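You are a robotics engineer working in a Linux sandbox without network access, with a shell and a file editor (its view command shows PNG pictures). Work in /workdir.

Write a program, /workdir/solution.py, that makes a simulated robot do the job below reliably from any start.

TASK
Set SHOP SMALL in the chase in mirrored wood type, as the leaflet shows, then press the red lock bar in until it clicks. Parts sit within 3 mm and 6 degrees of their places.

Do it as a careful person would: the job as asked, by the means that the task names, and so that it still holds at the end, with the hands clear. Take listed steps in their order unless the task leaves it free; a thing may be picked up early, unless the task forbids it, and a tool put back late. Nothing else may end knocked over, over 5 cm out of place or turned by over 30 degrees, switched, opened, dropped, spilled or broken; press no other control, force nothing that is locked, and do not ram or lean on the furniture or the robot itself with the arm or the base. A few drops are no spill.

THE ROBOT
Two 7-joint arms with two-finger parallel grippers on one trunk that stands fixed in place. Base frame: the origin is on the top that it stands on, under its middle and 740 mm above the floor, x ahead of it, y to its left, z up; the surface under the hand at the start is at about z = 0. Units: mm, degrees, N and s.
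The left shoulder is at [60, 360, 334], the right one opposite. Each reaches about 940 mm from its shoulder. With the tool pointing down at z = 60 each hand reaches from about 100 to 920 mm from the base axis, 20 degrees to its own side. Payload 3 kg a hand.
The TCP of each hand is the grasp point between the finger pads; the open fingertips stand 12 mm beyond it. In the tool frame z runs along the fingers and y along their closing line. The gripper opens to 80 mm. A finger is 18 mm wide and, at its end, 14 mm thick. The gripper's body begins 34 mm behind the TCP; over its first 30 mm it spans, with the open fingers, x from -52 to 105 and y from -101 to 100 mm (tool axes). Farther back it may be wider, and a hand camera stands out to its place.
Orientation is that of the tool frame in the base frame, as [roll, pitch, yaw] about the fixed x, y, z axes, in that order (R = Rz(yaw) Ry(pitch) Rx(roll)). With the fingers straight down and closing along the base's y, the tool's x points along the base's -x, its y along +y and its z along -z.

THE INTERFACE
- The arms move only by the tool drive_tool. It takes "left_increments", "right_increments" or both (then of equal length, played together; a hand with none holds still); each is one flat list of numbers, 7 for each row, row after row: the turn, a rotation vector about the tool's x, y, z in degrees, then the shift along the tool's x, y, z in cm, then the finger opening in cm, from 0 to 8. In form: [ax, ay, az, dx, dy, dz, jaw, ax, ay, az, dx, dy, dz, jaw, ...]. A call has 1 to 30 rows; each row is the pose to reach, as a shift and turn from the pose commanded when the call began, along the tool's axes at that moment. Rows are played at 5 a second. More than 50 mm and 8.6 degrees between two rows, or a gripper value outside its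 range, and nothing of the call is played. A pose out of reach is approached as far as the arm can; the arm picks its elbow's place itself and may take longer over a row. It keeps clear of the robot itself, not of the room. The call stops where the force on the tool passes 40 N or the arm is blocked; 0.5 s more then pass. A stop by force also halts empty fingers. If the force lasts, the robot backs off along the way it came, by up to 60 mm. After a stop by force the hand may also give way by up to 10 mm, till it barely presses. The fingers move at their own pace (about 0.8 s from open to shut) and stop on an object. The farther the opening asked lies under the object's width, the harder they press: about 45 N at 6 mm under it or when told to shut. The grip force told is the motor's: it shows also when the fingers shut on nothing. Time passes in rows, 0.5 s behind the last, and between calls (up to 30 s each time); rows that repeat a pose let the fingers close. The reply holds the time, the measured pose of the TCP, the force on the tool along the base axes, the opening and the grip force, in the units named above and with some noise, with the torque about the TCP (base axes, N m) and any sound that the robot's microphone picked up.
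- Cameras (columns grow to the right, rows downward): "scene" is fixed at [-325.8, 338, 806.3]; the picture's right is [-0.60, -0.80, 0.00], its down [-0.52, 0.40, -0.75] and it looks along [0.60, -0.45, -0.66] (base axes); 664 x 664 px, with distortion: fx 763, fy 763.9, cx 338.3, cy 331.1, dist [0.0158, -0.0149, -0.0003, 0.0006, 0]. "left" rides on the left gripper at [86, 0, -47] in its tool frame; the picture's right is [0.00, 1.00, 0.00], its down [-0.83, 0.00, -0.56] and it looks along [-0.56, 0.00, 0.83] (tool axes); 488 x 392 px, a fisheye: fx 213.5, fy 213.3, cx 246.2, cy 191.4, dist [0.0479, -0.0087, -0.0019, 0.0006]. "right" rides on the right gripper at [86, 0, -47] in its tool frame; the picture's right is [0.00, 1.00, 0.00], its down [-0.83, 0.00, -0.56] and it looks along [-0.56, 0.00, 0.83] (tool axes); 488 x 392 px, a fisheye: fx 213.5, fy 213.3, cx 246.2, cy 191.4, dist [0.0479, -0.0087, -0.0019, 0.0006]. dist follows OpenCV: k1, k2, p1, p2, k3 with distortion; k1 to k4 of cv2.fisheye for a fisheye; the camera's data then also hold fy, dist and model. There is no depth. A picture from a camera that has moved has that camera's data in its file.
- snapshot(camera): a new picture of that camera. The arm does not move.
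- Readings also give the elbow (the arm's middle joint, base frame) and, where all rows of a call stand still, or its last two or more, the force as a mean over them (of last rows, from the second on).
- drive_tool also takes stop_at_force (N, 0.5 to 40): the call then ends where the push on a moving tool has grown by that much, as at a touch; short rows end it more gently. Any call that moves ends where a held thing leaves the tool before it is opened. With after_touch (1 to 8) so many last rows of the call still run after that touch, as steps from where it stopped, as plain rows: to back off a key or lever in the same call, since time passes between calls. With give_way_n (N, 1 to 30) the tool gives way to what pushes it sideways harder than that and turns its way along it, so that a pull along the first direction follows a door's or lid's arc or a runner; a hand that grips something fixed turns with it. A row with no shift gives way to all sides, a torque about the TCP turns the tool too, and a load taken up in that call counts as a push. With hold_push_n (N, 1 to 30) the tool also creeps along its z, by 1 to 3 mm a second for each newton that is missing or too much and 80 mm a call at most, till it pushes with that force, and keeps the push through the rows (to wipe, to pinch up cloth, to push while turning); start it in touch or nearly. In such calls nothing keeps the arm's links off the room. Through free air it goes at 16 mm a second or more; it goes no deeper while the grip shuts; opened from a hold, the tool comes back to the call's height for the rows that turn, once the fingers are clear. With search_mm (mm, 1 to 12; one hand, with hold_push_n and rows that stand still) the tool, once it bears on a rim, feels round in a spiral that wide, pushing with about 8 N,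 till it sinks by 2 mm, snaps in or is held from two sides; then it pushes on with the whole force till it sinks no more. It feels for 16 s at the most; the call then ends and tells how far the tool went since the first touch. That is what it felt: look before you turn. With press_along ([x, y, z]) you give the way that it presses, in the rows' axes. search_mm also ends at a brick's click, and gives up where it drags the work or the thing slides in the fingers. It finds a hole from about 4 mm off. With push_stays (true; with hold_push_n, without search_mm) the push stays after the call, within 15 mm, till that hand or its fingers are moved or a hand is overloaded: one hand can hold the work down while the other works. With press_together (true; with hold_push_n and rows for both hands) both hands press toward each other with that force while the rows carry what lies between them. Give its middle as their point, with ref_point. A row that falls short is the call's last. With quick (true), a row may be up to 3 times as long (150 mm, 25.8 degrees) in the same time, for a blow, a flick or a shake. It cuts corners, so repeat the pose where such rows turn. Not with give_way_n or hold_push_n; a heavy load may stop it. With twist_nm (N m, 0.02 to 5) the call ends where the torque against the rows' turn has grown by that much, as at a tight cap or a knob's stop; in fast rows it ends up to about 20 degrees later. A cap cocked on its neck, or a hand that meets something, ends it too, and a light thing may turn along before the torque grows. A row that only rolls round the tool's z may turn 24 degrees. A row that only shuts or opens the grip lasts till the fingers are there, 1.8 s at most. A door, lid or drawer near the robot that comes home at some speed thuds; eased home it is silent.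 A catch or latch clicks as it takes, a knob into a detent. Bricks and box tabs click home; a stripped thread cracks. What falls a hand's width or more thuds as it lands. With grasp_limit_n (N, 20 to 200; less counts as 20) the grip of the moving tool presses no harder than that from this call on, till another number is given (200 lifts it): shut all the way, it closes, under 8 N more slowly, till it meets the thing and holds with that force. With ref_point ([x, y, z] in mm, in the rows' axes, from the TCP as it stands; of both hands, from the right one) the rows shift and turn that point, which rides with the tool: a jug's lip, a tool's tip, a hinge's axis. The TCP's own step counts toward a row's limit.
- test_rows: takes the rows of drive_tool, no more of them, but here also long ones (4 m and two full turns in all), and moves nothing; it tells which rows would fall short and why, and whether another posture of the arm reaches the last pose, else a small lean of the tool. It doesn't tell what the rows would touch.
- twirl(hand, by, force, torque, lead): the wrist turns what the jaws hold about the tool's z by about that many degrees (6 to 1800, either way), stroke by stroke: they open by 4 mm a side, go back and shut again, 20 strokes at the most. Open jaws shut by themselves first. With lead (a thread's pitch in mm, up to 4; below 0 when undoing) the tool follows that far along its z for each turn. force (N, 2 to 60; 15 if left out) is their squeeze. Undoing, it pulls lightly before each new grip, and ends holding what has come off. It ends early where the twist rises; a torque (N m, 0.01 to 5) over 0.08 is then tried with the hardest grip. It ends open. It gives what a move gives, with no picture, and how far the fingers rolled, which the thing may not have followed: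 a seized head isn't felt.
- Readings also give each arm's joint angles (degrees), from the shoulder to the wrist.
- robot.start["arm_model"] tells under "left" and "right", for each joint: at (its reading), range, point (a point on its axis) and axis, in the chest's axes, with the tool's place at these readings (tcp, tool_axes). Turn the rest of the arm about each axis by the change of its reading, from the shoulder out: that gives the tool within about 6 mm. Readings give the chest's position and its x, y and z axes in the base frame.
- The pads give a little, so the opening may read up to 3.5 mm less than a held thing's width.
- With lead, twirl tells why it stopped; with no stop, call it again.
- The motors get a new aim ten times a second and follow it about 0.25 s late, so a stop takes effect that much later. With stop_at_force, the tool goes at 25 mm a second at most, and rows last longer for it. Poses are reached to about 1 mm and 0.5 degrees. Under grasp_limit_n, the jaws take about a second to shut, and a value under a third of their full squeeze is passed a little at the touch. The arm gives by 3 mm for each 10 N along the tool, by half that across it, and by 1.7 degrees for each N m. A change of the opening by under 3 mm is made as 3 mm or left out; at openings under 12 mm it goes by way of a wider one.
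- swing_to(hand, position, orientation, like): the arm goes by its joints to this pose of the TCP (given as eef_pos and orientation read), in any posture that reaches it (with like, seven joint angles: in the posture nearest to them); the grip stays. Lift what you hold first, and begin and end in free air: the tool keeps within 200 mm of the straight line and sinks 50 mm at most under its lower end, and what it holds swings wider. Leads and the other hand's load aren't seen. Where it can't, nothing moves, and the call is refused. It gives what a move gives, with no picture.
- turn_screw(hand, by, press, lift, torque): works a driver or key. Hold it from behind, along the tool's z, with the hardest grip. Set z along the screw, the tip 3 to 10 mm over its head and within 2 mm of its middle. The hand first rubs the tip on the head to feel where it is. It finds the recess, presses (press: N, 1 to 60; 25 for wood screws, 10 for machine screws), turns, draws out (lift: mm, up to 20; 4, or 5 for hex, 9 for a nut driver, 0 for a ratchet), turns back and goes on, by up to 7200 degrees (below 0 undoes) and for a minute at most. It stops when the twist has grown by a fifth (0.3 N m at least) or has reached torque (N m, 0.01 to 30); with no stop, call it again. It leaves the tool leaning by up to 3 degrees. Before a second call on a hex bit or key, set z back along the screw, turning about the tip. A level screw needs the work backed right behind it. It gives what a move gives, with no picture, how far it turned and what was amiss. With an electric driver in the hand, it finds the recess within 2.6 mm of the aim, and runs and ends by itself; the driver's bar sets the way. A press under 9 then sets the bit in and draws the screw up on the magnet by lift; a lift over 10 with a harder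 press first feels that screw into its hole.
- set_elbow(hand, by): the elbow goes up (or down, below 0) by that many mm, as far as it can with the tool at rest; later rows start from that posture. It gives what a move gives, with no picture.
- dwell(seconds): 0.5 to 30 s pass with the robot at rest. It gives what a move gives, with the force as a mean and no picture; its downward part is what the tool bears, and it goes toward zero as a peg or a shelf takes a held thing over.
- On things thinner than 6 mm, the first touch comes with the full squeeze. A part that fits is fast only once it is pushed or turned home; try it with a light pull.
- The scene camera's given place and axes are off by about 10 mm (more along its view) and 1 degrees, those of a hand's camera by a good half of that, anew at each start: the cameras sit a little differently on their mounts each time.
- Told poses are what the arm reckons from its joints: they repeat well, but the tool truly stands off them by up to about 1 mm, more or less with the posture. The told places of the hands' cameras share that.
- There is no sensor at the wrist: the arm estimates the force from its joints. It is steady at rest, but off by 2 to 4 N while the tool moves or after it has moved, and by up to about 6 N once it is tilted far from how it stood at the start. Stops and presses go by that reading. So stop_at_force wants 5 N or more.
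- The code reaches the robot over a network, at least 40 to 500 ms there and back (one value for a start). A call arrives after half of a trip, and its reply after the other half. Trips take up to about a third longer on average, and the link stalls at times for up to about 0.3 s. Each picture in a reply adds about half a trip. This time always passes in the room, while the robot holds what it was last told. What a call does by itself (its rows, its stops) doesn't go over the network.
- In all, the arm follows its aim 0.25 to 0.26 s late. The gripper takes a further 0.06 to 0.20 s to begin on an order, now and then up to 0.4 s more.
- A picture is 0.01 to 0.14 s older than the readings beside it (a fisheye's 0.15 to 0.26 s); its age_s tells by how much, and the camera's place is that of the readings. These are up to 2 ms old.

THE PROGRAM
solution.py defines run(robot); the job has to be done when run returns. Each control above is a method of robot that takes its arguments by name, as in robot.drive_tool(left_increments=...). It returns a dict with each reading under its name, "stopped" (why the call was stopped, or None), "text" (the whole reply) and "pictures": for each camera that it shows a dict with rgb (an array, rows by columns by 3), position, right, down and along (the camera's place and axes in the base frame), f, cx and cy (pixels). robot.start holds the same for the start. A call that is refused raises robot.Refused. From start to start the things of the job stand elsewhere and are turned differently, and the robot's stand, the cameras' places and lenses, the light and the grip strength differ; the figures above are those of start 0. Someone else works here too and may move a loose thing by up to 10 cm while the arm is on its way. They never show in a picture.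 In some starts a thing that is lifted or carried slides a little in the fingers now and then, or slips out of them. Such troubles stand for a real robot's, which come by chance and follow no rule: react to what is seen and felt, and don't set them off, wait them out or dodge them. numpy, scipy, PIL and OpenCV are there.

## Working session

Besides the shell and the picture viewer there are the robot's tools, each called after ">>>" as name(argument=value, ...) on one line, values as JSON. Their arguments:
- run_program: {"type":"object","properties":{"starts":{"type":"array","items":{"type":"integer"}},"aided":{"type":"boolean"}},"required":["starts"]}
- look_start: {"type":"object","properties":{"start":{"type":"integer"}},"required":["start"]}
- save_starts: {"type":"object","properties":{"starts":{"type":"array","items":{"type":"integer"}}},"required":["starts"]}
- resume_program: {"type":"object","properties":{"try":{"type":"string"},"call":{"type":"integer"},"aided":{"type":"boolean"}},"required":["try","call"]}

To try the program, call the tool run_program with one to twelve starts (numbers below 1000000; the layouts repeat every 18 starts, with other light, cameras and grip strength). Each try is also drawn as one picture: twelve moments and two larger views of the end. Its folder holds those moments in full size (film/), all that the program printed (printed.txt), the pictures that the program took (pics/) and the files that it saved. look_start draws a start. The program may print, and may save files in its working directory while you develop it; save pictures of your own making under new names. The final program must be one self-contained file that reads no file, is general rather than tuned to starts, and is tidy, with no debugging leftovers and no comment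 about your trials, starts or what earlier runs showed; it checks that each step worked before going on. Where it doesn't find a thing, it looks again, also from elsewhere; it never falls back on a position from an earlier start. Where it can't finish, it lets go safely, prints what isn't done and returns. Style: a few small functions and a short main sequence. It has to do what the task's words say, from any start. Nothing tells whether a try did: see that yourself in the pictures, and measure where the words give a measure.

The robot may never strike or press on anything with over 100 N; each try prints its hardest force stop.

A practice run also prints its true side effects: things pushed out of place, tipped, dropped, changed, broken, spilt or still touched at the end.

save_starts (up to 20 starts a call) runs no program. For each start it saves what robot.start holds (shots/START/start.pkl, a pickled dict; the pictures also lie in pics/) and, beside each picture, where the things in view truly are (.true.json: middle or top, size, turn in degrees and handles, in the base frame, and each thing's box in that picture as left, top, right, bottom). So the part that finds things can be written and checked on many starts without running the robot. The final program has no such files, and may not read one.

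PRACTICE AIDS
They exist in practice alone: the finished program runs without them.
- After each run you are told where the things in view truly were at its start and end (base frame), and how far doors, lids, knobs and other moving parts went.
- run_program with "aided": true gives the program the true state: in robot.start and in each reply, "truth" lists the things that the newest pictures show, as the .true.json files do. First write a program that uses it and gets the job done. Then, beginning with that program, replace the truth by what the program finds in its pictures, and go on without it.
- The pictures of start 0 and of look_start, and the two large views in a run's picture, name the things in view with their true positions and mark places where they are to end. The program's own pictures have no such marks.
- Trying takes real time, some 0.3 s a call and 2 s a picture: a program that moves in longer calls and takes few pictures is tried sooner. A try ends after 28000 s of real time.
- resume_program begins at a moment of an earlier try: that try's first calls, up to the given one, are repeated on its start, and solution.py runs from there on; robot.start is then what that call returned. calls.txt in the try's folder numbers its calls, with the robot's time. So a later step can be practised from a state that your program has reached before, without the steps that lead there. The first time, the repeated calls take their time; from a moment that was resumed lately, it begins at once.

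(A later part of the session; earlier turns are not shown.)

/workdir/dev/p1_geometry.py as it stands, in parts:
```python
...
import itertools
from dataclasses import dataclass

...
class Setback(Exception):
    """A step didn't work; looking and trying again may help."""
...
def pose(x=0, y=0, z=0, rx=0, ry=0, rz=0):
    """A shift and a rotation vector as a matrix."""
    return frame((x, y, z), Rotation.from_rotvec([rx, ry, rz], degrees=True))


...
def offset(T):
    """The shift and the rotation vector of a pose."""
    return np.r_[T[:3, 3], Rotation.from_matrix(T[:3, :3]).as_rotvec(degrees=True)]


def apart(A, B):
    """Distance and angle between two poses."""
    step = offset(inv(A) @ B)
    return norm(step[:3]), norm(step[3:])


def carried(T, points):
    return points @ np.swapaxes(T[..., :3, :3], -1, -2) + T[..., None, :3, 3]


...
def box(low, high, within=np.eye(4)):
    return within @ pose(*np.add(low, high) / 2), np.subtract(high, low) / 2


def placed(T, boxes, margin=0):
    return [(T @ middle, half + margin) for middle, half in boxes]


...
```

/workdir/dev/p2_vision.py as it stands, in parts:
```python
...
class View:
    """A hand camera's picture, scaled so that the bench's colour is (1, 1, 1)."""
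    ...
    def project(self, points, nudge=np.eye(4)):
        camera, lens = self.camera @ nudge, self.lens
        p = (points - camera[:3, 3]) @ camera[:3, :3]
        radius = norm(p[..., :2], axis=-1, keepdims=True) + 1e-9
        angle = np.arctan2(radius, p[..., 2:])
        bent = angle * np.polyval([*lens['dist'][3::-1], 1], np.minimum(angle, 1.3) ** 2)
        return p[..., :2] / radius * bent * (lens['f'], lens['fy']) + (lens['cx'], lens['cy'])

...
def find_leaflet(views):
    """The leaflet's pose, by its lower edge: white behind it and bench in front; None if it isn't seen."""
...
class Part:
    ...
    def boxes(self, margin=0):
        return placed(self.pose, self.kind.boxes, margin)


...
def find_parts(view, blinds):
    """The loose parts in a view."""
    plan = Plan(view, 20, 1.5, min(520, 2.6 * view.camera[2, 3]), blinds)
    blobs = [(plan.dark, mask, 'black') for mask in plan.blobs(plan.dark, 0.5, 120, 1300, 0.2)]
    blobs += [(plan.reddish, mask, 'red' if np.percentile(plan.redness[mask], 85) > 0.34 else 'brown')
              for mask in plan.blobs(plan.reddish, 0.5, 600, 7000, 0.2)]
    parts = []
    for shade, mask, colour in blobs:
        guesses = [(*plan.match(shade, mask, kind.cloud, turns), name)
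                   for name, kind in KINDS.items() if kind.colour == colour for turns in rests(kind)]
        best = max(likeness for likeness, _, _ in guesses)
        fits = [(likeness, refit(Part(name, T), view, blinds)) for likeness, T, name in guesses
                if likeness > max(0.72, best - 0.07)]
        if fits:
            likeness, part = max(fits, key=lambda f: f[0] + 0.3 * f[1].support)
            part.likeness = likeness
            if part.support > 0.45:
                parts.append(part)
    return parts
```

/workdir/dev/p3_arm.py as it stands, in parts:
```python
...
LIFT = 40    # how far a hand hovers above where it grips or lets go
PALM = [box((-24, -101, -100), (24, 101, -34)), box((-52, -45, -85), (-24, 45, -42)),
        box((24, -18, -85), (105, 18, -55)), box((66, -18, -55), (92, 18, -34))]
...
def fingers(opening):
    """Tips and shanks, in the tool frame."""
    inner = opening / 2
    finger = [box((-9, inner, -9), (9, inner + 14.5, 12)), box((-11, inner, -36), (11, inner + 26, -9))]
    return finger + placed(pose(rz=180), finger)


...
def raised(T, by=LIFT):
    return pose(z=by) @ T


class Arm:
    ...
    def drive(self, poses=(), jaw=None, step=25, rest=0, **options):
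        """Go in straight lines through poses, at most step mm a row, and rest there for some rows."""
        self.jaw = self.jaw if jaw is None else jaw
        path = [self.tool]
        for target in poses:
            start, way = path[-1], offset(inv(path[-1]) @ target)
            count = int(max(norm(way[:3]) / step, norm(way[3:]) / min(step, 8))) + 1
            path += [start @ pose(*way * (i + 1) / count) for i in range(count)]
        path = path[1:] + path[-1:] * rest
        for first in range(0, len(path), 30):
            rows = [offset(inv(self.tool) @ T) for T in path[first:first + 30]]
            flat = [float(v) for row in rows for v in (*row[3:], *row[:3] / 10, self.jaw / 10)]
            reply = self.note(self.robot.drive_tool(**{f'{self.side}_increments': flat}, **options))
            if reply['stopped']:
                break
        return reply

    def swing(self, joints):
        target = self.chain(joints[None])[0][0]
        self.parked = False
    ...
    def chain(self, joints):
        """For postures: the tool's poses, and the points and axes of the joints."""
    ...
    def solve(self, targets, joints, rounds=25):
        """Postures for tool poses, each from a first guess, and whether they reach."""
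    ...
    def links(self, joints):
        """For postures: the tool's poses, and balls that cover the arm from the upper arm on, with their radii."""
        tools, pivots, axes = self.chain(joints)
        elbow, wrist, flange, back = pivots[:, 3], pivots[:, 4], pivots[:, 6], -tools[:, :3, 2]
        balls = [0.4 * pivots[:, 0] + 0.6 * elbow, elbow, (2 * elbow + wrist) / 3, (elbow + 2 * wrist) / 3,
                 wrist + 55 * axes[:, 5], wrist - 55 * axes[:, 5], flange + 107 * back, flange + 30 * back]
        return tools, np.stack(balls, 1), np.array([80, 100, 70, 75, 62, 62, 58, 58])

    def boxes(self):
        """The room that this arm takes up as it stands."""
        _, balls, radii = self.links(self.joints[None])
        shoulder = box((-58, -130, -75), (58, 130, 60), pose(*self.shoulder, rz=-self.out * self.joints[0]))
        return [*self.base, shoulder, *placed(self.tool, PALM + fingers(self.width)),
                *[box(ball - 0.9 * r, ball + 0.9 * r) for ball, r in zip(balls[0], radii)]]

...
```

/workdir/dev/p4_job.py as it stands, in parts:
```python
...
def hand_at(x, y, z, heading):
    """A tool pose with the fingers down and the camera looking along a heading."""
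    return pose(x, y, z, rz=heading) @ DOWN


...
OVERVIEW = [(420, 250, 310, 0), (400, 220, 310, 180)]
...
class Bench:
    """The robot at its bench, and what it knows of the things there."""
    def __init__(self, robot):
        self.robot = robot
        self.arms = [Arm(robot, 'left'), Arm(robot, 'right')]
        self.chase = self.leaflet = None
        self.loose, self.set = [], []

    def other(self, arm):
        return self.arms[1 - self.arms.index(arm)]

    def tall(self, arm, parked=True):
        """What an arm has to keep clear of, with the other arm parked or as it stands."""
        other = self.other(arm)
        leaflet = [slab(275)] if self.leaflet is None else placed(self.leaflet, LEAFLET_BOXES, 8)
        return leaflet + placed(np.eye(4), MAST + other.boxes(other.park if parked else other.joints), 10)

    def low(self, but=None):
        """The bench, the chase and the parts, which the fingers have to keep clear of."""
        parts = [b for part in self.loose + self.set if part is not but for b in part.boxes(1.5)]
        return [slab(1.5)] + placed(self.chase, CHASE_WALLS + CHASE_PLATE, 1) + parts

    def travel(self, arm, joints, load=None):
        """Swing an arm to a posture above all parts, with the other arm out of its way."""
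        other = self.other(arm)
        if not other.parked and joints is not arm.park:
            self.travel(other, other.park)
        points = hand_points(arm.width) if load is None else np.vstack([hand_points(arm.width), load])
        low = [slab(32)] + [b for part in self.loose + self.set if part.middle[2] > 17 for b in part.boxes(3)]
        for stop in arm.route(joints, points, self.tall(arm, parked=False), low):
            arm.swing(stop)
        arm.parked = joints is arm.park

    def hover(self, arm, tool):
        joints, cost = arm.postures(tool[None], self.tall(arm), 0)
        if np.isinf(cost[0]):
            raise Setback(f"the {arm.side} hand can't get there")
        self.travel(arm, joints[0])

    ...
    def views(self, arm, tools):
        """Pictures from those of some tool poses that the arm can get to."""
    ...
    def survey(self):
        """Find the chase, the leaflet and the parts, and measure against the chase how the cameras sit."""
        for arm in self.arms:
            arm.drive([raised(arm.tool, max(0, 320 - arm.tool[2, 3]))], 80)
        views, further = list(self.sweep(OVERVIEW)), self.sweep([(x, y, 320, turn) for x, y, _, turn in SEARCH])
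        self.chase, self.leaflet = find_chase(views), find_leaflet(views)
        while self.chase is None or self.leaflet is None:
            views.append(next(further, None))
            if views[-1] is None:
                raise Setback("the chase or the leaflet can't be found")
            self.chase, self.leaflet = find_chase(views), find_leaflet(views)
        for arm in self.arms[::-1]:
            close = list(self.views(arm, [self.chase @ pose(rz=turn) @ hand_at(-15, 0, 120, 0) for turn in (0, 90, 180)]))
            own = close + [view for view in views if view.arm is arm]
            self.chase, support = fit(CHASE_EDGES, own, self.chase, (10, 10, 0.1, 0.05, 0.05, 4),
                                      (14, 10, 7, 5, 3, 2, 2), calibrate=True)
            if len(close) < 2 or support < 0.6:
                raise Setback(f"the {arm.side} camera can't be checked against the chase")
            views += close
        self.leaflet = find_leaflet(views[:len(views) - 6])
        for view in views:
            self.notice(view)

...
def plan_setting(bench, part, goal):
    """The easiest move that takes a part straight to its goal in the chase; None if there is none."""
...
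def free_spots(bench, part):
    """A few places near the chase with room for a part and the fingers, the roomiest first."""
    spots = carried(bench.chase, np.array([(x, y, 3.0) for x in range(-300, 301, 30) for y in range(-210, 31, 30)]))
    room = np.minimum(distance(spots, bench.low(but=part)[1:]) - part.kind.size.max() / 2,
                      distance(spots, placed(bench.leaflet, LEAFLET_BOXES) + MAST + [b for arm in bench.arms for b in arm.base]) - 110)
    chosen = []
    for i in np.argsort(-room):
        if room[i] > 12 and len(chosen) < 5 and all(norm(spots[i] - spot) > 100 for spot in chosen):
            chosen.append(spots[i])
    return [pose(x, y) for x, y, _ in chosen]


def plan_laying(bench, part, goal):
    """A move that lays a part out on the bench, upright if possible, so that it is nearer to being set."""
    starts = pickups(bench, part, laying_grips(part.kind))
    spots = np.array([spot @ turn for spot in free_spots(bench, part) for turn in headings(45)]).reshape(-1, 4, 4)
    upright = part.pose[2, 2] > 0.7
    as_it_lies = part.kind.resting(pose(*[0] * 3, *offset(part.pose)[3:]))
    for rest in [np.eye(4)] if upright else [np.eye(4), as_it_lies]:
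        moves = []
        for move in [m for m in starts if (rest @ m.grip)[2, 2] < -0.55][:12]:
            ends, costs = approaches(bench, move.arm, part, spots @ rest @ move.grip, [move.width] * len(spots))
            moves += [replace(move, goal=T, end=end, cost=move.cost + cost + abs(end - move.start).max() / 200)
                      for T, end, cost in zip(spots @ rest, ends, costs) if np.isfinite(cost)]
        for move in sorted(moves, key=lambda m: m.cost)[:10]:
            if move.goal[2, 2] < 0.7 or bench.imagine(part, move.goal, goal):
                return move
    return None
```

View /workdir/start0/pics/000_scene.png

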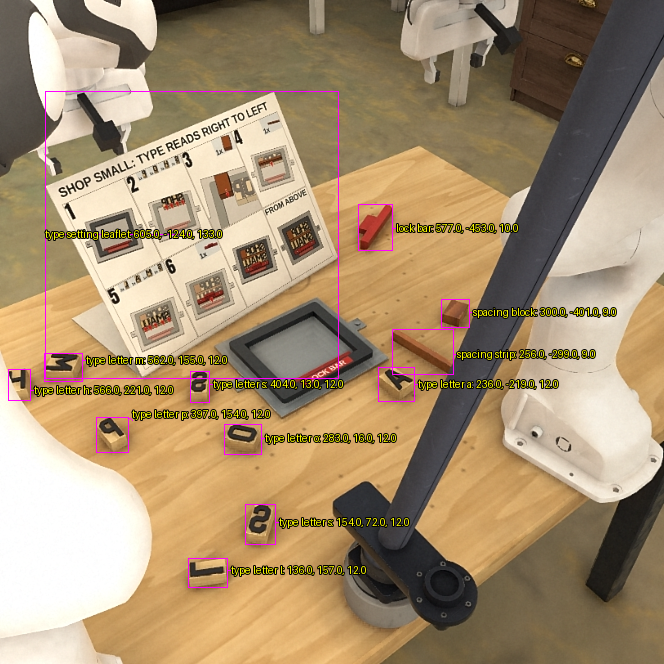

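```bash
cd /workdir/dev
python - <<'E'
import re
def sub(f,a,b):
    s=open(f).read(); assert s.count(a)==1,(f,a,s.count(a)); open(f,'w').write(s.replace(a,b))
sub('p1_geometry.py','from dataclasses import dataclass','from dataclasses import dataclass, replace')
sub('p2_vision.py','            part.likeness = likeness\n','')
sub('p2_vision.py','''            likeness, part = max(fits, key=lambda f: f[0] + 0.3 * f[1].support)
''','''            part = max(fits, key=lambda f: f[0] + 0.3 * f[1].support)[1]
''')
sub('p3_arm.py','''    def boxes(self):
        """The room that this arm takes up as it stands."""
        _, balls, radii = self.links(self.joints[None])
        shoulder = box((-58, -130, -75), (58, 130, 60), pose(*self.shoulder, rz=-self.out * self.joints[0]))
        return [*self.base, shoulder, *placed(self.tool, PALM + fingers(self.width)),''','''    def boxes(self, joints):
        """The room that this arm takes up in a posture."""
        tools, balls, radii = self.links(joints[None])
        shoulder = box((-58, -130, -75), (58, 130, 60), pose(*self.shoulder, rz=-self.out * joints[0]))
        return [*self.base, shoulder, *placed(tools[0], PALM + fingers(80)),''')
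sub('p3_arm.py','''PALM = [''','''PARK = np.array([-60.0, -30, 0, 140, 0, 70, -45])    # joint angles with the hand up and out to the side
PALM = [''')
sub('p3_arm.py','''            if reply['stopped']:
                break
        return reply
''','''            if reply['stopped']:
                return reply
        if apart(self.tool, path[-1])[0] > 8:
            raise Setback(f"the {self.side} hand fell short")
        return reply
''')
sub('p4_job.py','other.park if parked','PARK if parked')
sub('p4_job.py','''joints is not arm.park:
            self.travel(other, other.park)''','''joints is not PARK:
            self.travel(other, PARK)''')
sub('p4_job.py','arm.parked = joints is arm.park','arm.parked = joints is PARK')
sub('p4_job.py','''        self.loose, self.set = [], []
''','''        self.loose, self.set = [], []
        self.failed = []    # arms and tool poses with which a grip went wrong
''')
sub('p4_job.py','bench.imagine(part, move.goal, goal)','plan_setting(bench, Part(part.name, move.goal), goal)')
sub('p4_job.py','bench.low(but=part)[1:]','bench.low()[1:]')
sub('p4_job.py','''        for arm in self.arms[::-1]:
            close =''','''        far = list(views)
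        for arm in self.arms[::-1]:
            close =''')
sub('p4_job.py','find_leaflet(views[:len(views) - 6])','find_leaflet(far)')
E
cat > dbg.py <<'E'

# ---- debugging wrapper
import pickle, time, traceback
np.set_printoptions(suppress=True, precision=1, linewidth=170)
LOG = []
class Spy:
    def __init__(self, robot):
        self._r = robot; self.start = robot.start; self.Refused = robot.Refused; self.n = 0; self.last = robot.start
    def __getattr__(self, k):
        f = getattr(self._r, k)
        def g(**kw):
            self.n += 1
            try: r = f(**kw)
            except self.Refused as x:
                print('   #%d REFUSED' % self.n, k, x); raise
            self.last = r
            extra = {a: b for a, b in r.items() if a not in ('text', 'truth', 'pictures', 't', 'stopped') and not a.startswith(('left_', 'right_', 'chest')) and 'allow' not in a}
            if r.get('stopped') or extra: print('   #%d t=%.0f' % (self.n, r['t']), k, r.get('stopped'), extra)
            return r
        return g
_View = View.__init__
def _vinit(self, picture, arm, blinds):
    _View(self, picture, arm, blinds)
    LOG.append(dict(picture=picture, side=arm.side, tool=arm.tool, width=arm.width, blinds=blinds, mount=arm.mount, n=arm.robot.n, truth=arm.robot.last.get('truth')))
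    self.index = len(LOG) - 1
View.__init__ = _vinit
def yaw(T): return np.degrees(np.arctan2(T[1, 0], T[0, 0]))
def show(p): return '%s(%.1f,%.1f,%.1f y%.1f r%.0f s%.2f)' % (p.name, *p.middle, yaw(p.pose), p.range, p.support)
E
cat > x_survey.py <<'E'

def run(robot):
    robot = Spy(robot)
    bench = Bench(robot)
    _sw = Arm.swing
    def sw(self, j):
        _sw(self, j); print('#%d swing' % robot.n, self.side, j, self.joints - j, self.tool[:3, 3])
    Arm.swing = sw
    try:
        t = time.process_time()
        bench.survey()
        print('cpu', time.process_time() - t, 'robot t', robot.last['t'])
        print('chase', bench.chase[:3, 3], yaw(bench.chase), 'leaflet', bench.leaflet @ (0, 96.5, 0, 1), yaw(bench.leaflet))
        for a in bench.arms: print(a.side, np.round(offset(a.mount), 2).tolist())
        print(len(bench.loose), '; '.join(show(p) for p in bench.loose))
    except Exception:
        traceback.print_exc()
    pickle.dump(dict(log=LOG, chase=bench.chase, leaflet=bench.leaflet, mounts={a.side: a.mount for a in bench.arms}, start={k: v for k, v in robot.start.items() if k != 'pictures'}), open('log.pkl', 'wb'))
E
cat > mk.sh <<'E'
#!/bin/bash
cd /workdir/dev; cat "$@" > ../solution.py; python -m py_compile ../solution.py && echo built
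E
chmod +x mk.sh; ./mk.sh p1_geometry.py p2_vision.py p3_arm.py p4_job.py dbg.py x_survey.py
cat > t_mock.py <<'E'
import pickle,sys,time
exec(''.join(open(f'/workdir/dev/{f}.py').read() for f in ('p1_geometry','p2_vision','p3_arm','p4_job')))
np.set_printoptions(suppress=True,precision=1,linewidth=160)
class R: 
    Refused=KeyError
for s in range(18):
    r=R(); r.start=pickle.load(open(f'/workdir/shots/{s}/start.pkl','rb'))
    b=Bench(r)
    def sw(self,j): self.joints=j; self.tool=self.chain(j[None])[0][0]; self.parked=False; out.append(f'{self.side[0]}{self.tool[:3,3]}')
    Arm.swing=sw
    out=[]; t=time.time()
    print(s,[a.tool[:3,3] for a in b.arms])
    for a in b.arms:
        j,ok=a.solve(raised(a.tool,max(0,320-a.tool[2,3]))[None],a.joints[None]); a.swing(j[0])
    for a in b.arms:
        for x,y,z,turn in OVERVIEW:
            try: b.hover(a,hand_at(x,a.out*y,z,a.out*turn))
            except Setback as e: out.append(str(e))
    print('  ',' '.join(out[2:]),'%.1f'%(time.time()-t))
E
python t_mock.py
```

```text
built
0 [array([620.1,  28.6, 296. ]), array([ 447.6, -494.3,  347.9])]
   r[ 255.3 -698.   388.3] l[420. 250. 310.] l[400. 220. 310.] l[255.3 698.4 388.3] r[ 420. -250.  310.] r[ 400. -220.  310.] 0.2
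1 [array([539.8, 146.9, 297.4]), array([ 495.9, -259.9,  258. ])]
   r[ 255.  -698.2  387.9] l[420. 250. 310.] l[400. 220. 310.] l[255.2 698.2 388. ] r[ 420. -250.  310.] r[ 400. -220.  310.] 0.2
2 [array([638.5, 264.3, 283.8]), array([ 586.9, -281.7,  249.5])]
   r[ 255.1 -698.   388.1] l[420. 250. 310.] l[400. 220. 310.] l[255.  698.3 388.1] r[ 420. -250.  310.] r[ 400. -220.  310.] 0.2
3 [array([490.7, 269.2, 260.3]), array([562. , -96.5, 289.3])]
   r[ 255.4 -698.2  388.2] l[420. 250. 310.] l[400. 220. 310.] l[255.4 698.2 388.2] r[ 420. -250.  310.] r[ 400. -220.  310.] 0.2
4 [array([574. , 239.3, 290.8]), array([ 516.7, -144.3,  281.4])]
   r[ 255.1 -698.2  388.2] l[420. 250. 310.] l[400. 220. 310.] l[255.2 698.2 388.2] r[ 420. -250.  310.] r[ 400. -220.  310.] 0.2
5 [array([555.6, 377.8, 259. ]), array([600.8, -84.1, 261.4])]
   r[ 255.1 -697.9  387.9] l[420. 250. 310.] l[400. 220. 310.] l[255.1 698.4 387.9] r[ 420. -250.  310.] r[ 400. -220.  310.] 0.2
6 [array([489. , 217. , 294.9]), array([ 616.3, -291.2,  334.1])]
   r[ 255.2 -698.   388.2] l[420. 250. 310.] l[400. 220. 310.] l[255.2 698.5 388.3] r[ 420. -250.  310.] r[ 400. -220.  310.] 0.2
7 [array([472.6, 340.8, 303.6]), array([ 535.4, -163.3,  274.7])]
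   r[ 255.4 -698.3  388.2] l[420. 250. 310.] l[400. 220. 310.] l[255.3 698.2 388.2] r[ 420. -250.  310.] r[ 400. -220.  310.] 0.2
8 [array([524.1, 243.7, 246.4]), array([ 584.5, -293. ,  265. ])]
   r[ 255.3 -698.3  387.9] l[420. 250. 310.] l[400. 220. 310.] l[255.4 698.1 387.9] r[ 420. -250.  310.] r[ 400. -220.  310.] 0.2
9 [array([466.3, 483.9, 284.9]), array([567.8, -91. , 271.7])]
   r[ 255.2 -698.4  388.1] l[420. 250. 310.] l[400. 220. 310.] l[255.2 697.9 388.2] r[ 420. -250.  310.] r[ 400. -220.  310.] 0.2
10 [array([572.7, 249.2, 312.5]), array([ 611.4, -247.9,  268.9])]
   r[ 255.3 -697.9  388.1] l[420. 250. 310.] l[400. 220. 310.] l[255.4 698.4 388.1] r[ 420. -250.  310.] r[ 400. -220.  310.] 0.2
11 [array([642.7,  23.6, 262.3]), array([ 446.9, -339.6,  243.8])]
   r[ 255.2 -698.2  388.1] l[420. 250. 310.] l[400. 220. 310.] l[255.2 698.1 388. ] r[ 420. -250.  310.] r[ 400. -220.  310.] 0.2
12 [array([524.5, 462.4, 269.7]), array([ 688.4, -117.3,  300.4])]
   r[ 255.1 -698.2  388.2] l[420. 250. 310.] l[400. 220. 310.] l[255.1 698.2 388.2] r[ 420. -250.  310.] r[ 400. -220.  310.] 0.2
13 [array([638.5, 139.3, 328. ]), array([ 428.8, -345.9,  343.7])]
   r[ 255.1 -698.2  388.3] l[420. 250. 310.] l[400. 220. 310.] l[255.1 698.2 388.2] r[ 420. -250.  310.] r[ 400. -220.  310.] 0.2
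14 [array([501.6, 322.6, 285.5]), array([ 590.8, -179.4,  341.9])]
   r[ 255.2 -698.2  388. ] l[420. 250. 310.] l[400. 220. 310.] l[255.2 698.  388.1] r[ 420. -250.  310.] r[ 400. -220.  310.] 0.2
15 [array([555.9, -64.4, 327.3]), array([ 429. , -516.7,  347.8])]
   r[ 255.1 -698.1  388.1] l[420. 250. 310.] l[400. 220. 310.] l[255.1 698.2 388.2] r[ 420. -250.  310.] r[ 400. -220.  310.] 0.2
16 [array([561.7, 367.6, 271. ]), array([651.6, -77.3, 260.4])]
   r[ 653.  -315.8  383.4] r[ 255.  -698.1  388. ] l[420. 250. 310.] l[400. 220. 310.] l[255.1 698.1 388.1] r[ 420. -250.  310.] r[ 400. -220.  310.] 0.3
17 [array([589.8, 288.3, 258.7]), array([ 503.1, -272. ,  298. ])]
   r[ 255.2 -698.2  388.3] l[420. 250. 310.] l[400. 220. 310.] l[255.2 698.1 388.3] r[ 420. -250.  310.] r[ 400. -220.  310.] 0.2
```

>>> run_program(starts=[0,2,11], aided=true)

```text
start 0: the program ran to its end; ended at 8 s after 6 calls; force stops 0; side effects: none; picture: runs/007_start0/film.png
truly, at the start (base frame, mm): type letter s middle [154.0, 72.0, 12.0], turned -139.0 degrees; type letter h middle [566.0, 221.0, 12.0], turned -111.0 degrees; type letter o middle [283.0, 16.0, 12.0], turned -52.0 degrees; type letter p middle [397.0, 154.0, 12.0], turned -87.0 degrees; type letter s middle [404.0, 13.0, 12.0], turned 56.0 degrees; type letter m middle [562.0, 155.0, 12.0], turned 139.0 degrees; type letter a middle [236.0, -219.0, 12.0], turned -84.0 degrees; type letter l middle [136.0, 157.0, 12.0], turned 152.0 degrees; type letter l middle [320.0, 227.0, 12.0], turned -82.0 degrees; spacing block middle [300.0, -401.0, 9.0], turned -155.0 degrees; spacing strip middle [256.0, -299.0, 9.0], turned -171.0 degrees; lock bar middle [577.0, -453.0, 10.0], turned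 119.0 degrees; type setting leaflet middle [605.0, -124.0, 133.0], turned -81.0 degrees
truly, at the end (base frame, mm): type letter s middle [154.0, 72.0, 12.0], turned -139.0 degrees; type letter h middle [566.0, 221.0, 12.0], turned -111.0 degrees; type letter o middle [283.0, 16.0, 12.0], turned -52.0 degrees; type letter p middle [397.0, 154.0, 12.0], turned -87.0 degrees; type letter s middle [404.0, 13.0, 12.0], turned 56.0 degrees; type letter m middle [562.0, 155.0, 12.0], turned 139.0 degrees; type letter a middle [236.0, -219.0, 12.0], turned -84.0 degrees; type letter l middle [136.0, 157.0, 12.0], turned 152.0 degrees; type letter l middle [320.0, 227.0, 12.0], turned -82.0 degrees; spacing block middle [300.0, -401.0, 9.0], turned -155.0 degrees; spacing strip middle [256.0, -299.0, 9.0], turned -171.0 degrees; lock bar middle [577.0, -453.0, 10.0], turned 119.0 degrees
#3 swing right [-60. -30.   0. 140.   0.  70. -45.] [ 0.1  0.  -0.2 -0.1  0.   0.3  0.1] [ 254.7 -698.1  388.7]
#4 swing left [ 17.1 -29.   -0.1 151.   -0.   58.   17.1] [-0.4 -0.1  0.3  0.1  0.2 -0.1 -0.4] [419.7 250.8 309.4]
Traceback (most recent call last):
  File "solution.py", line 894, in run
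    bench.survey()
    ~~~~~~~~~~~~^^
  File "solution.py", line 724, in survey
    views, further = list(self.sweep(OVERVIEW)), self.sweep([(x, y, 320, turn) for x, y, _, turn in SEARCH])
                     ~~~~^^^^^^^^^^^^^^^^^^^^^^
  File "solution.py", line 698, in sweep
    yield from self.views(arm, [hand_at(x, arm.out * y, z, arm.out * turn) for x, y, z, turn in spots])
  File "solution.py", line 694, in views
    yield self.snap(arm, 80)
          ~~~~~~~~~^^^^^^^^^
  File "solution.py", line 684, in snap
    picture = self.robot.snapshot(camera=arm.side)['pictures'][arm.side]
              ~~~~~~~~~~~~~~~~~~~^^^^^^^^^^^^^^^^^
  File "solution.py", line 873, in g
    if r.get('stopped') or extra: print('   #%d t=%.0f' % (self.n, r['t']), k, r.get('stopped'), extra)
                                                                   ~^^^^^
KeyError: 't'

start 2: the program ran to its end; ended at 9 s after 6 calls; force stops 0; side effects: none; picture: runs/007_start2/film.png
truly, at the start (base frame, mm): type letter s middle [489.0, 232.0, 12.0], turned -3.0 degrees; type letter h middle [161.0, 194.0, 12.0], turned 102.0 degrees; type letter o middle [213.0, 325.0, 12.0], turned 37.0 degrees; type letter p middle [233.0, 30.0, 12.0], turned 144.0 degrees; type letter s middle [427.0, 234.0, 12.0], turned 167.0 degrees; type letter m middle [468.0, 137.0, 12.0], turned -161.0 degrees; type letter a middle [509.0, 11.0, 12.0], turned 171.0 degrees; type letter l middle [416.0, 59.0, 12.0], turned 177.0 degrees; type letter l middle [225.0, 109.0, 12.0], turned -141.0 degrees; spacing block middle [478.0, -252.0, 9.0], turned -154.0 degrees; type setting leaflet middle [650.0, -51.0, 133.0], turned -91.0 degrees
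truly, at the end (base frame, mm): type letter s middle [489.0, 232.0, 12.0], turned -3.0 degrees; type letter h middle [161.0, 194.0, 12.0], turned 102.0 degrees; type letter o middle [213.0, 325.0, 12.0], turned 37.0 degrees; type letter p middle [233.0, 30.0, 12.0], turned 144.0 degrees; type letter s middle [427.0, 234.0, 12.0], turned 167.0 degrees; type letter m middle [468.0, 137.0, 12.0], turned -161.0 degrees; type letter a middle [509.0, 11.0, 12.0], turned 171.0 degrees; type letter l middle [416.0, 59.0, 12.0], turned 177.0 degrees; type letter l middle [225.0, 109.0, 12.0], turned -141.0 degrees; spacing block middle [478.0, -252.0, 9.0], turned -154.0 degrees; spacing strip middle [201.0, -300.0, 9.0], turned 11.0 degrees; lock bar middle [185.0, -166.0, 10.0], turned -14.0 degrees; type setting leaflet middle [650.0, -51.0, 133.0], turned -91.0 degrees
#3 swing right [-60. -30.   0. 140.   0.  70. -45.] [-0.1 -0.1  0.   0.1  0.1  0.  -0.3] [ 255.  -698.   388.5]
#4 swing left [ 16.9 -28.9   0.1 150.9   0.1  58.   16.9] [-0.8 -0.2  0.7  0.2  0.5 -0.1 -0.4] [419.8 249.8 309.7]
Traceback (most recent call last):
  File "solution.py", line 894, in run
    bench.survey()
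    ~~~~~~~~~~~~^^
  File "solution.py", line 724, in survey
    views, further = list(self.sweep(OVERVIEW)), self.sweep([(x, y, 320, turn) for x, y, _, turn in SEARCH])
                     ~~~~^^^^^^^^^^^^^^^^^^^^^^
  File "solution.py", line 698, in sweep
    yield from self.views(arm, [hand_at(x, arm.out * y, z, arm.out * turn) for x, y, z, turn in spots])
  File "solution.py", line 694, in views
    yield self.snap(arm, 80)
          ~~~~~~~~~^^^^^^^^^
  File "solution.py", line 684, in snap
    picture = self.robot.snapshot(camera=arm.side)['pictures'][arm.side]
              ~~~~~~~~~~~~~~~~~~~^^^^^^^^^^^^^^^^^
  File "solution.py", line 873, in g
    if r.get('stopped') or extra: print('   #%d t=%.0f' % (self.n, r['t']), k, r.get('stopped'), extra)
                                                                   ~^^^^^
KeyError: 't'

start 11: the program ran to its end; ended at 9 s after 6 calls; force stops 0; side effects: none; picture: runs/007_start11/film.png
truly, at the start (base frame, mm): type letter s middle [111.0, -208.0, 12.0], turned -126.0 degrees; type letter h middle [-79.0, -186.0, 12.0], turned 173.0 degrees; type letter o middle [312.0, -36.0, 12.0], turned -47.0 degrees; type letter p middle [166.0, 158.0, 12.0], turned 63.0 degrees; type letter s middle [224.0, -21.0, 12.0], turned 30.0 degrees; type letter m middle [24.0, -96.0, 12.0], turned 36.0 degrees; type letter a middle [132.0, 15.0, 12.0], turned -7.0 degrees; type letter l middle [118.0, -73.0, 12.0], turned 142.0 degrees; type letter l middle [20.0, 191.0, 12.0], turned -130.0 degrees; spacing block middle [428.0, -173.0, 9.0], turned 9.0 degrees; spacing strip middle [244.0, -332.0, 9.0], turned -43.0 degrees; lock bar middle [305.0, -471.0, 10.0], turned -126.0 degrees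; type setting leaflet middle [452.0, 28.0, 133.0], turned -45.0 degrees
truly, at the end (base frame, mm): type letter s middle [111.0, -208.0, 12.0], turned -126.0 degrees; type letter h middle [-79.0, -186.0, 12.0], turned 173.0 degrees; type letter o middle [312.0, -36.0, 12.0], turned -47.0 degrees; type letter p middle [166.0, 158.0, 12.0], turned 63.0 degrees; type letter s middle [224.0, -21.0, 12.0], turned 30.0 degrees; type letter m middle [24.0, -96.0, 12.0], turned 36.0 degrees; type letter a middle [132.0, 15.0, 12.0], turned -7.0 degrees; type letter l middle [118.0, -73.0, 12.0], turned 142.0 degrees; type letter l middle [20.0, 191.0, 12.0], turned -130.0 degrees; spacing block middle [428.0, -173.0, 9.0], turned 9.0 degrees; spacing strip middle [244.0, -332.0, 9.0], turned -43.0 degrees; lock bar middle [305.0, -471.0, 10.0], turned -126.0 degrees; type setting leaflet middle [452.0, 28.0, 133.0], turned -45.0 degrees
#3 swing right [-60. -30.   0. 140.   0.  70. -45.] [ 0.   0.   0.   0.   0.  -0.1 -0.3] [ 255.  -698.6  387.6]
#4 swing left [ 17.3 -29.   -0.3 151.   -0.2  58.   17.1] [-0.5 -0.1  0.5  0.   0.3 -0.1 -0.1] [419.9 249.9 310.2]
Traceback (most recent call last):
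  File "solution.py", line 894, in run
    bench.survey()
    ~~~~~~~~~~~~^^
  File "solution.py", line 724, in survey
    views, further = list(self.sweep(OVERVIEW)), self.sweep([(x, y, 320, turn) for x, y, _, turn in SEARCH])
                     ~~~~^^^^^^^^^^^^^^^^^^^^^^
  File "solution.py", line 698, in sweep
    yield from self.views(arm, [hand_at(x, arm.out * y, z, arm.out * turn) for x, y, z, turn in spots])
  File "solution.py", line 694, in views
    yield self.snap(arm, 80)
          ~~~~~~~~~^^^^^^^^^
  File "solution.py", line 684, in snap
    picture = self.robot.snapshot(camera=arm.side)['pictures'][arm.side]
              ~~~~~~~~~~~~~~~~~~~^^^^^^^^^^^^^^^^^
  File "solution.py", line 873, in g
    if r.get('stopped') or extra: print('   #%d t=%.0f' % (self.n, r['t']), k, r.get('stopped'), extra)
                                                                   ~^^^^^
KeyError: 't'
```

```bash
cd /workdir/dev
python - <<'E'
s=open('dbg.py').read()
s=s.replace("            self.last = r\n","            if k == 'snapshot':\n                self.truth = r.get('truth'); return r\n            self.last = r\n").replace("arm.robot.last.get('truth')","arm.robot.truth")
open('dbg.py','w').write(s)
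E
sed -i "s/_sw(self, j); print.*/_sw(self, j)\n        if abs(self.joints - j).max() > 4: print('#%d swing' % robot.n, self.side, j, self.joints - j, self.tool[:3, 3])/" x_survey.py
./mk.sh p1_geometry.py p2_vision.py p3_arm.py p4_job.py dbg.py x_survey.py; wc -l ../solution.py p?_*.py
```

```text
built
  904 ../solution.py
  208 p1_geometry.py
  235 p2_vision.py
  179 p3_arm.py
  233 p4_job.py
 1759 total
```

>>> run_program(starts=[0,11], aided=true)

```text
start 0: the program ran to its end; ended at 63 s after 33 calls; force stops 0; side effects: none; picture: runs/008_start0/film.png
truly, at the start (base frame, mm): type letter s middle [154.0, 72.0, 12.0], turned -139.0 degrees; type letter h middle [566.0, 221.0, 12.0], turned -111.0 degrees; type letter o middle [283.0, 16.0, 12.0], turned -52.0 degrees; type letter p middle [397.0, 154.0, 12.0], turned -87.0 degrees; type letter s middle [404.0, 13.0, 12.0], turned 56.0 degrees; type letter m middle [562.0, 155.0, 12.0], turned 139.0 degrees; type letter a middle [236.0, -219.0, 12.0], turned -84.0 degrees; type letter l middle [136.0, 157.0, 12.0], turned 152.0 degrees; type letter l middle [320.0, 227.0, 12.0], turned -82.0 degrees; spacing block middle [300.0, -401.0, 9.0], turned -155.0 degrees; spacing strip middle [256.0, -299.0, 9.0], turned -171.0 degrees; lock bar middle [577.0, -453.0, 10.0], turned 119.0 degrees; type setting leaflet middle [605.0, -124.0, 133.0], turned -81.0 degrees
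truly, at the end (base frame, mm): type letter s middle [154.0, 72.0, 12.0], turned -139.0 degrees; type letter h middle [566.0, 221.0, 12.0], turned -111.0 degrees; type letter o middle [283.0, 16.0, 12.0], turned -52.0 degrees; type letter p middle [397.0, 154.0, 12.0], turned -87.0 degrees; type letter s middle [404.0, 13.0, 12.0], turned 56.0 degrees; type letter m middle [562.0, 155.0, 12.0], turned 139.0 degrees; type letter a middle [236.0, -219.0, 12.0], turned -84.0 degrees; type letter l middle [136.0, 157.0, 12.0], turned 152.0 degrees; type letter l middle [320.0, 227.0, 12.0], turned -82.0 degrees; spacing block middle [300.0, -401.0, 9.0], turned -155.0 degrees; spacing strip middle [256.0, -299.0, 9.0], turned -171.0 degrees; lock bar middle [577.0, -453.0, 10.0], turned 119.0 degrees; type setting leaflet middle [605.0, -124.0, 133.0], turned -81.0 degrees
#17 swing right [ 34.9  -3.7   0.4 162.4   0.1  21.3  37.2] [-7.5 -0.   7.8  0.1  1.1 -0.2 -0.9] [ 359.3 -148.5  119.6]
#20 swing right [ 35.3  -3.2  -3.4 161.8  -0.5  21.4 -55.6] [-4.9  0.   5.1  0.   0.9 -0.  -0.7] [ 373.7 -163.8  120.3]
cpu 9.589061459 robot t 62.4
chase [ 380.4 -149.7   -0. ] -90.0349612318125 leaflet [ 605.4 -124.3   -0.     1. ] -81.30176996570447
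left [0.71, -0.62, -9.62, -0.5, 0.29, 0.37]
right [-6.08, 0.97, -4.25, -0.82, 0.64, -0.11]
13 L(136.9,157.5,11.5 y151.3 r504 s1.00); L(-27.5,146.6,11.4 y4.8 r744 s0.79); S(154.9,73.2,11.5 y41.8 r510 s1.00); L(320.7,227.6,11.5 y-82.1 r354 s0.95); strip(279.0,-296.2,8.8 y9.6 r376 s0.46); M(562.3,155.8,11.4 y139.4 r400 s0.94); block(300.0,-402.0,8.9 y20.1 r402 s0.86); O(283.6,16.7,11.5 y127.7 r234 s1.00); block(577.6,-454.1,8.8 y17.7 r465 s0.45); H(566.2,221.6,11.5 y68.5 r444 s1.00); A(236.7,-218.8,11.5 y-84.1 r221 s0.95); S(404.6,13.9,11.4 y55.2 r266 s0.95); P(398.0,156.1,11.4 y-87.8 r370 s0.85)

start 11: the program ran to its end; ended at 66 s after 34 calls; force stops 0; side effects: none; picture: runs/008_start11/film.png
truly, at the start (base frame, mm): type letter s middle [111.0, -208.0, 12.0], turned -126.0 degrees; type letter h middle [-79.0, -186.0, 12.0], turned 173.0 degrees; type letter o middle [312.0, -36.0, 12.0], turned -47.0 degrees; type letter p middle [166.0, 158.0, 12.0], turned 63.0 degrees; type letter s middle [224.0, -21.0, 12.0], turned 30.0 degrees; type letter m middle [24.0, -96.0, 12.0], turned 36.0 degrees; type letter a middle [132.0, 15.0, 12.0], turned -7.0 degrees; type letter l middle [118.0, -73.0, 12.0], turned 142.0 degrees; type letter l middle [20.0, 191.0, 12.0], turned -130.0 degrees; spacing block middle [428.0, -173.0, 9.0], turned 9.0 degrees; spacing strip middle [244.0, -332.0, 9.0], turned -43.0 degrees; lock bar middle [305.0, -471.0, 10.0], turned -126.0 degrees; type setting leaflet middle [452.0, 28.0, 133.0], turned -45.0 degrees
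truly, at the end (base frame, mm): type letter s middle [111.0, -208.0, 12.0], turned -126.0 degrees; type letter h middle [-79.0, -186.0, 12.0], turned 173.0 degrees; type letter o middle [312.0, -36.0, 12.0], turned -47.0 degrees; type letter p middle [166.0, 158.0, 12.0], turned 63.0 degrees; type letter s middle [224.0, -21.0, 12.0], turned 30.0 degrees; type letter m middle [24.0, -96.0, 12.0], turned 36.0 degrees; type letter a middle [132.0, 15.0, 12.0], turned -7.0 degrees; type letter l middle [118.0, -73.0, 12.0], turned 142.0 degrees; type letter l middle [20.0, 191.0, 12.0], turned -130.0 degrees; spacing block middle [428.0, -173.0, 9.0], turned 9.0 degrees; spacing strip middle [244.0, -332.0, 9.0], turned -43.0 degrees; lock bar middle [305.0, -471.0, 10.0], turned -126.0 degrees; type setting leaflet middle [452.0, 28.0, 133.0], turned -45.0 degrees
#20 swing right [ -15.1  -28.    70.9  170.    55.5   32.5 -133.4] [ 2.5  2.6 -3.6  0.5 -4.  -2.   2.8] [ 290.5 -169.6  120.2]
#25 swing left [ 35.3  -4.5   1.  122.7  -0.2  61.9   6.5] [-4.9  0.   5.  -0.2  0.2  0.3  0. ] [480.8  50.2 340.2]
cpu 9.058006892 robot t 66.1
chase [ 268.5 -156.1   -0. ] -45.625328232040744 leaflet [ 85.9 -79.1  -0.    1. ] 134.43438844831388
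left [3.58, -0.29, 1.17, 0.23, 0.47, 0.11]
right [-1.78, 3.01, -7.88, -0.09, -0.11, 0.24]
8 L(611.2,672.0,11.5 y-40.7 r608 s0.80); P(288.0,90.8,11.5 y-131.7 r418 s0.46); bar(305.7,-470.1,9.8 y-125.3 r419 s0.46); P(169.9,157.3,11.4 y61.2 r613 s0.78); block(428.0,-175.1,8.7 y6.9 r189 s0.70); strip(236.7,-326.4,8.7 y136.2 r306 s0.59); O(312.9,-36.6,11.6 y132.3 r198 s0.98); S(225.7,-20.6,11.5 y29.8 r169 s0.90)
```

```bash
cd /workdir/dev
cat > lib.py <<'E'
import pickle,time,sys,json,glob
exec(''.join(open(f'/workdir/dev/{f}.py').read() for f in ('p1_geometry','p2_vision','p3_arm','p4_job')))
np.set_printoptions(suppress=True,precision=1,linewidth=170)
def yaw(T): return np.degrees(np.arctan2(T[1, 0], T[0, 0]))
def show(p): return '%s(%.1f,%.1f,%.1f y%.1f r%.0f s%.2f)' % (p.name, *p.middle, yaw(p.pose), p.range, p.support)
class FakeRobot:
    Refused=KeyError
def load(run):
    d=pickle.load(open(glob.glob(f'/workdir/runs/{run}/log.pkl')[0],'rb'))
    r=FakeRobot(); r.start=d['start']; b=Bench(r); b.chase,b.leaflet=d['chase'],d['leaflet']
    arms={a.side:a for a in b.arms}; V=[]
    for a in b.arms: a.mount=d['mounts'][a.side]
    for e in d['log']:
        a=arms[e['side']]; a.tool,a.width=e['tool'],e['width']; v=View(e['picture'],a,e['blinds']); v.n=e['n']; v.truth=e['truth']; v.width=e['width']; V.append(v)
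    return b,V,d
def draw(view,im,P,col,k,r=10):
    for p in view.project(P):
        if abs(p).max()<2000: cv2.circle(im,(int((p[0]+.5)*k*16-8),int((p[1]+.5)*k*16-8)),r,col,-1,cv2.LINE_AA,4)
def big(view,k): return cv2.resize(view.lens['rgb'],None,fx=k,fy=k,interpolation=cv2.INTER_CUBIC)
def sheet(ims,name,cols=3):
    while len(ims)%cols: ims.append(np.zeros_like(ims[0]))
    cv2.imwrite(name,np.vstack([np.hstack(ims[i:i+cols]) for i in range(0,len(ims),cols)])[...,::-1])
E
python - <<'E'
exec(open('/workdir/dev/lib.py').read())
for s in (0,11):
    b,V,d=load(f'008_start{s}')
    ims=[]
    for v in V[:6]+V[7:9]:
        im=big(v,1); draw(v,im,carried(b.leaflet@SHEET,LEAFLET_EDGES[:,:3]),(255,0,255),1,14); ims.append(im)
    sheet(ims,f'/tmp/s{s}.png',4)
E
```

```text
(no output)
```

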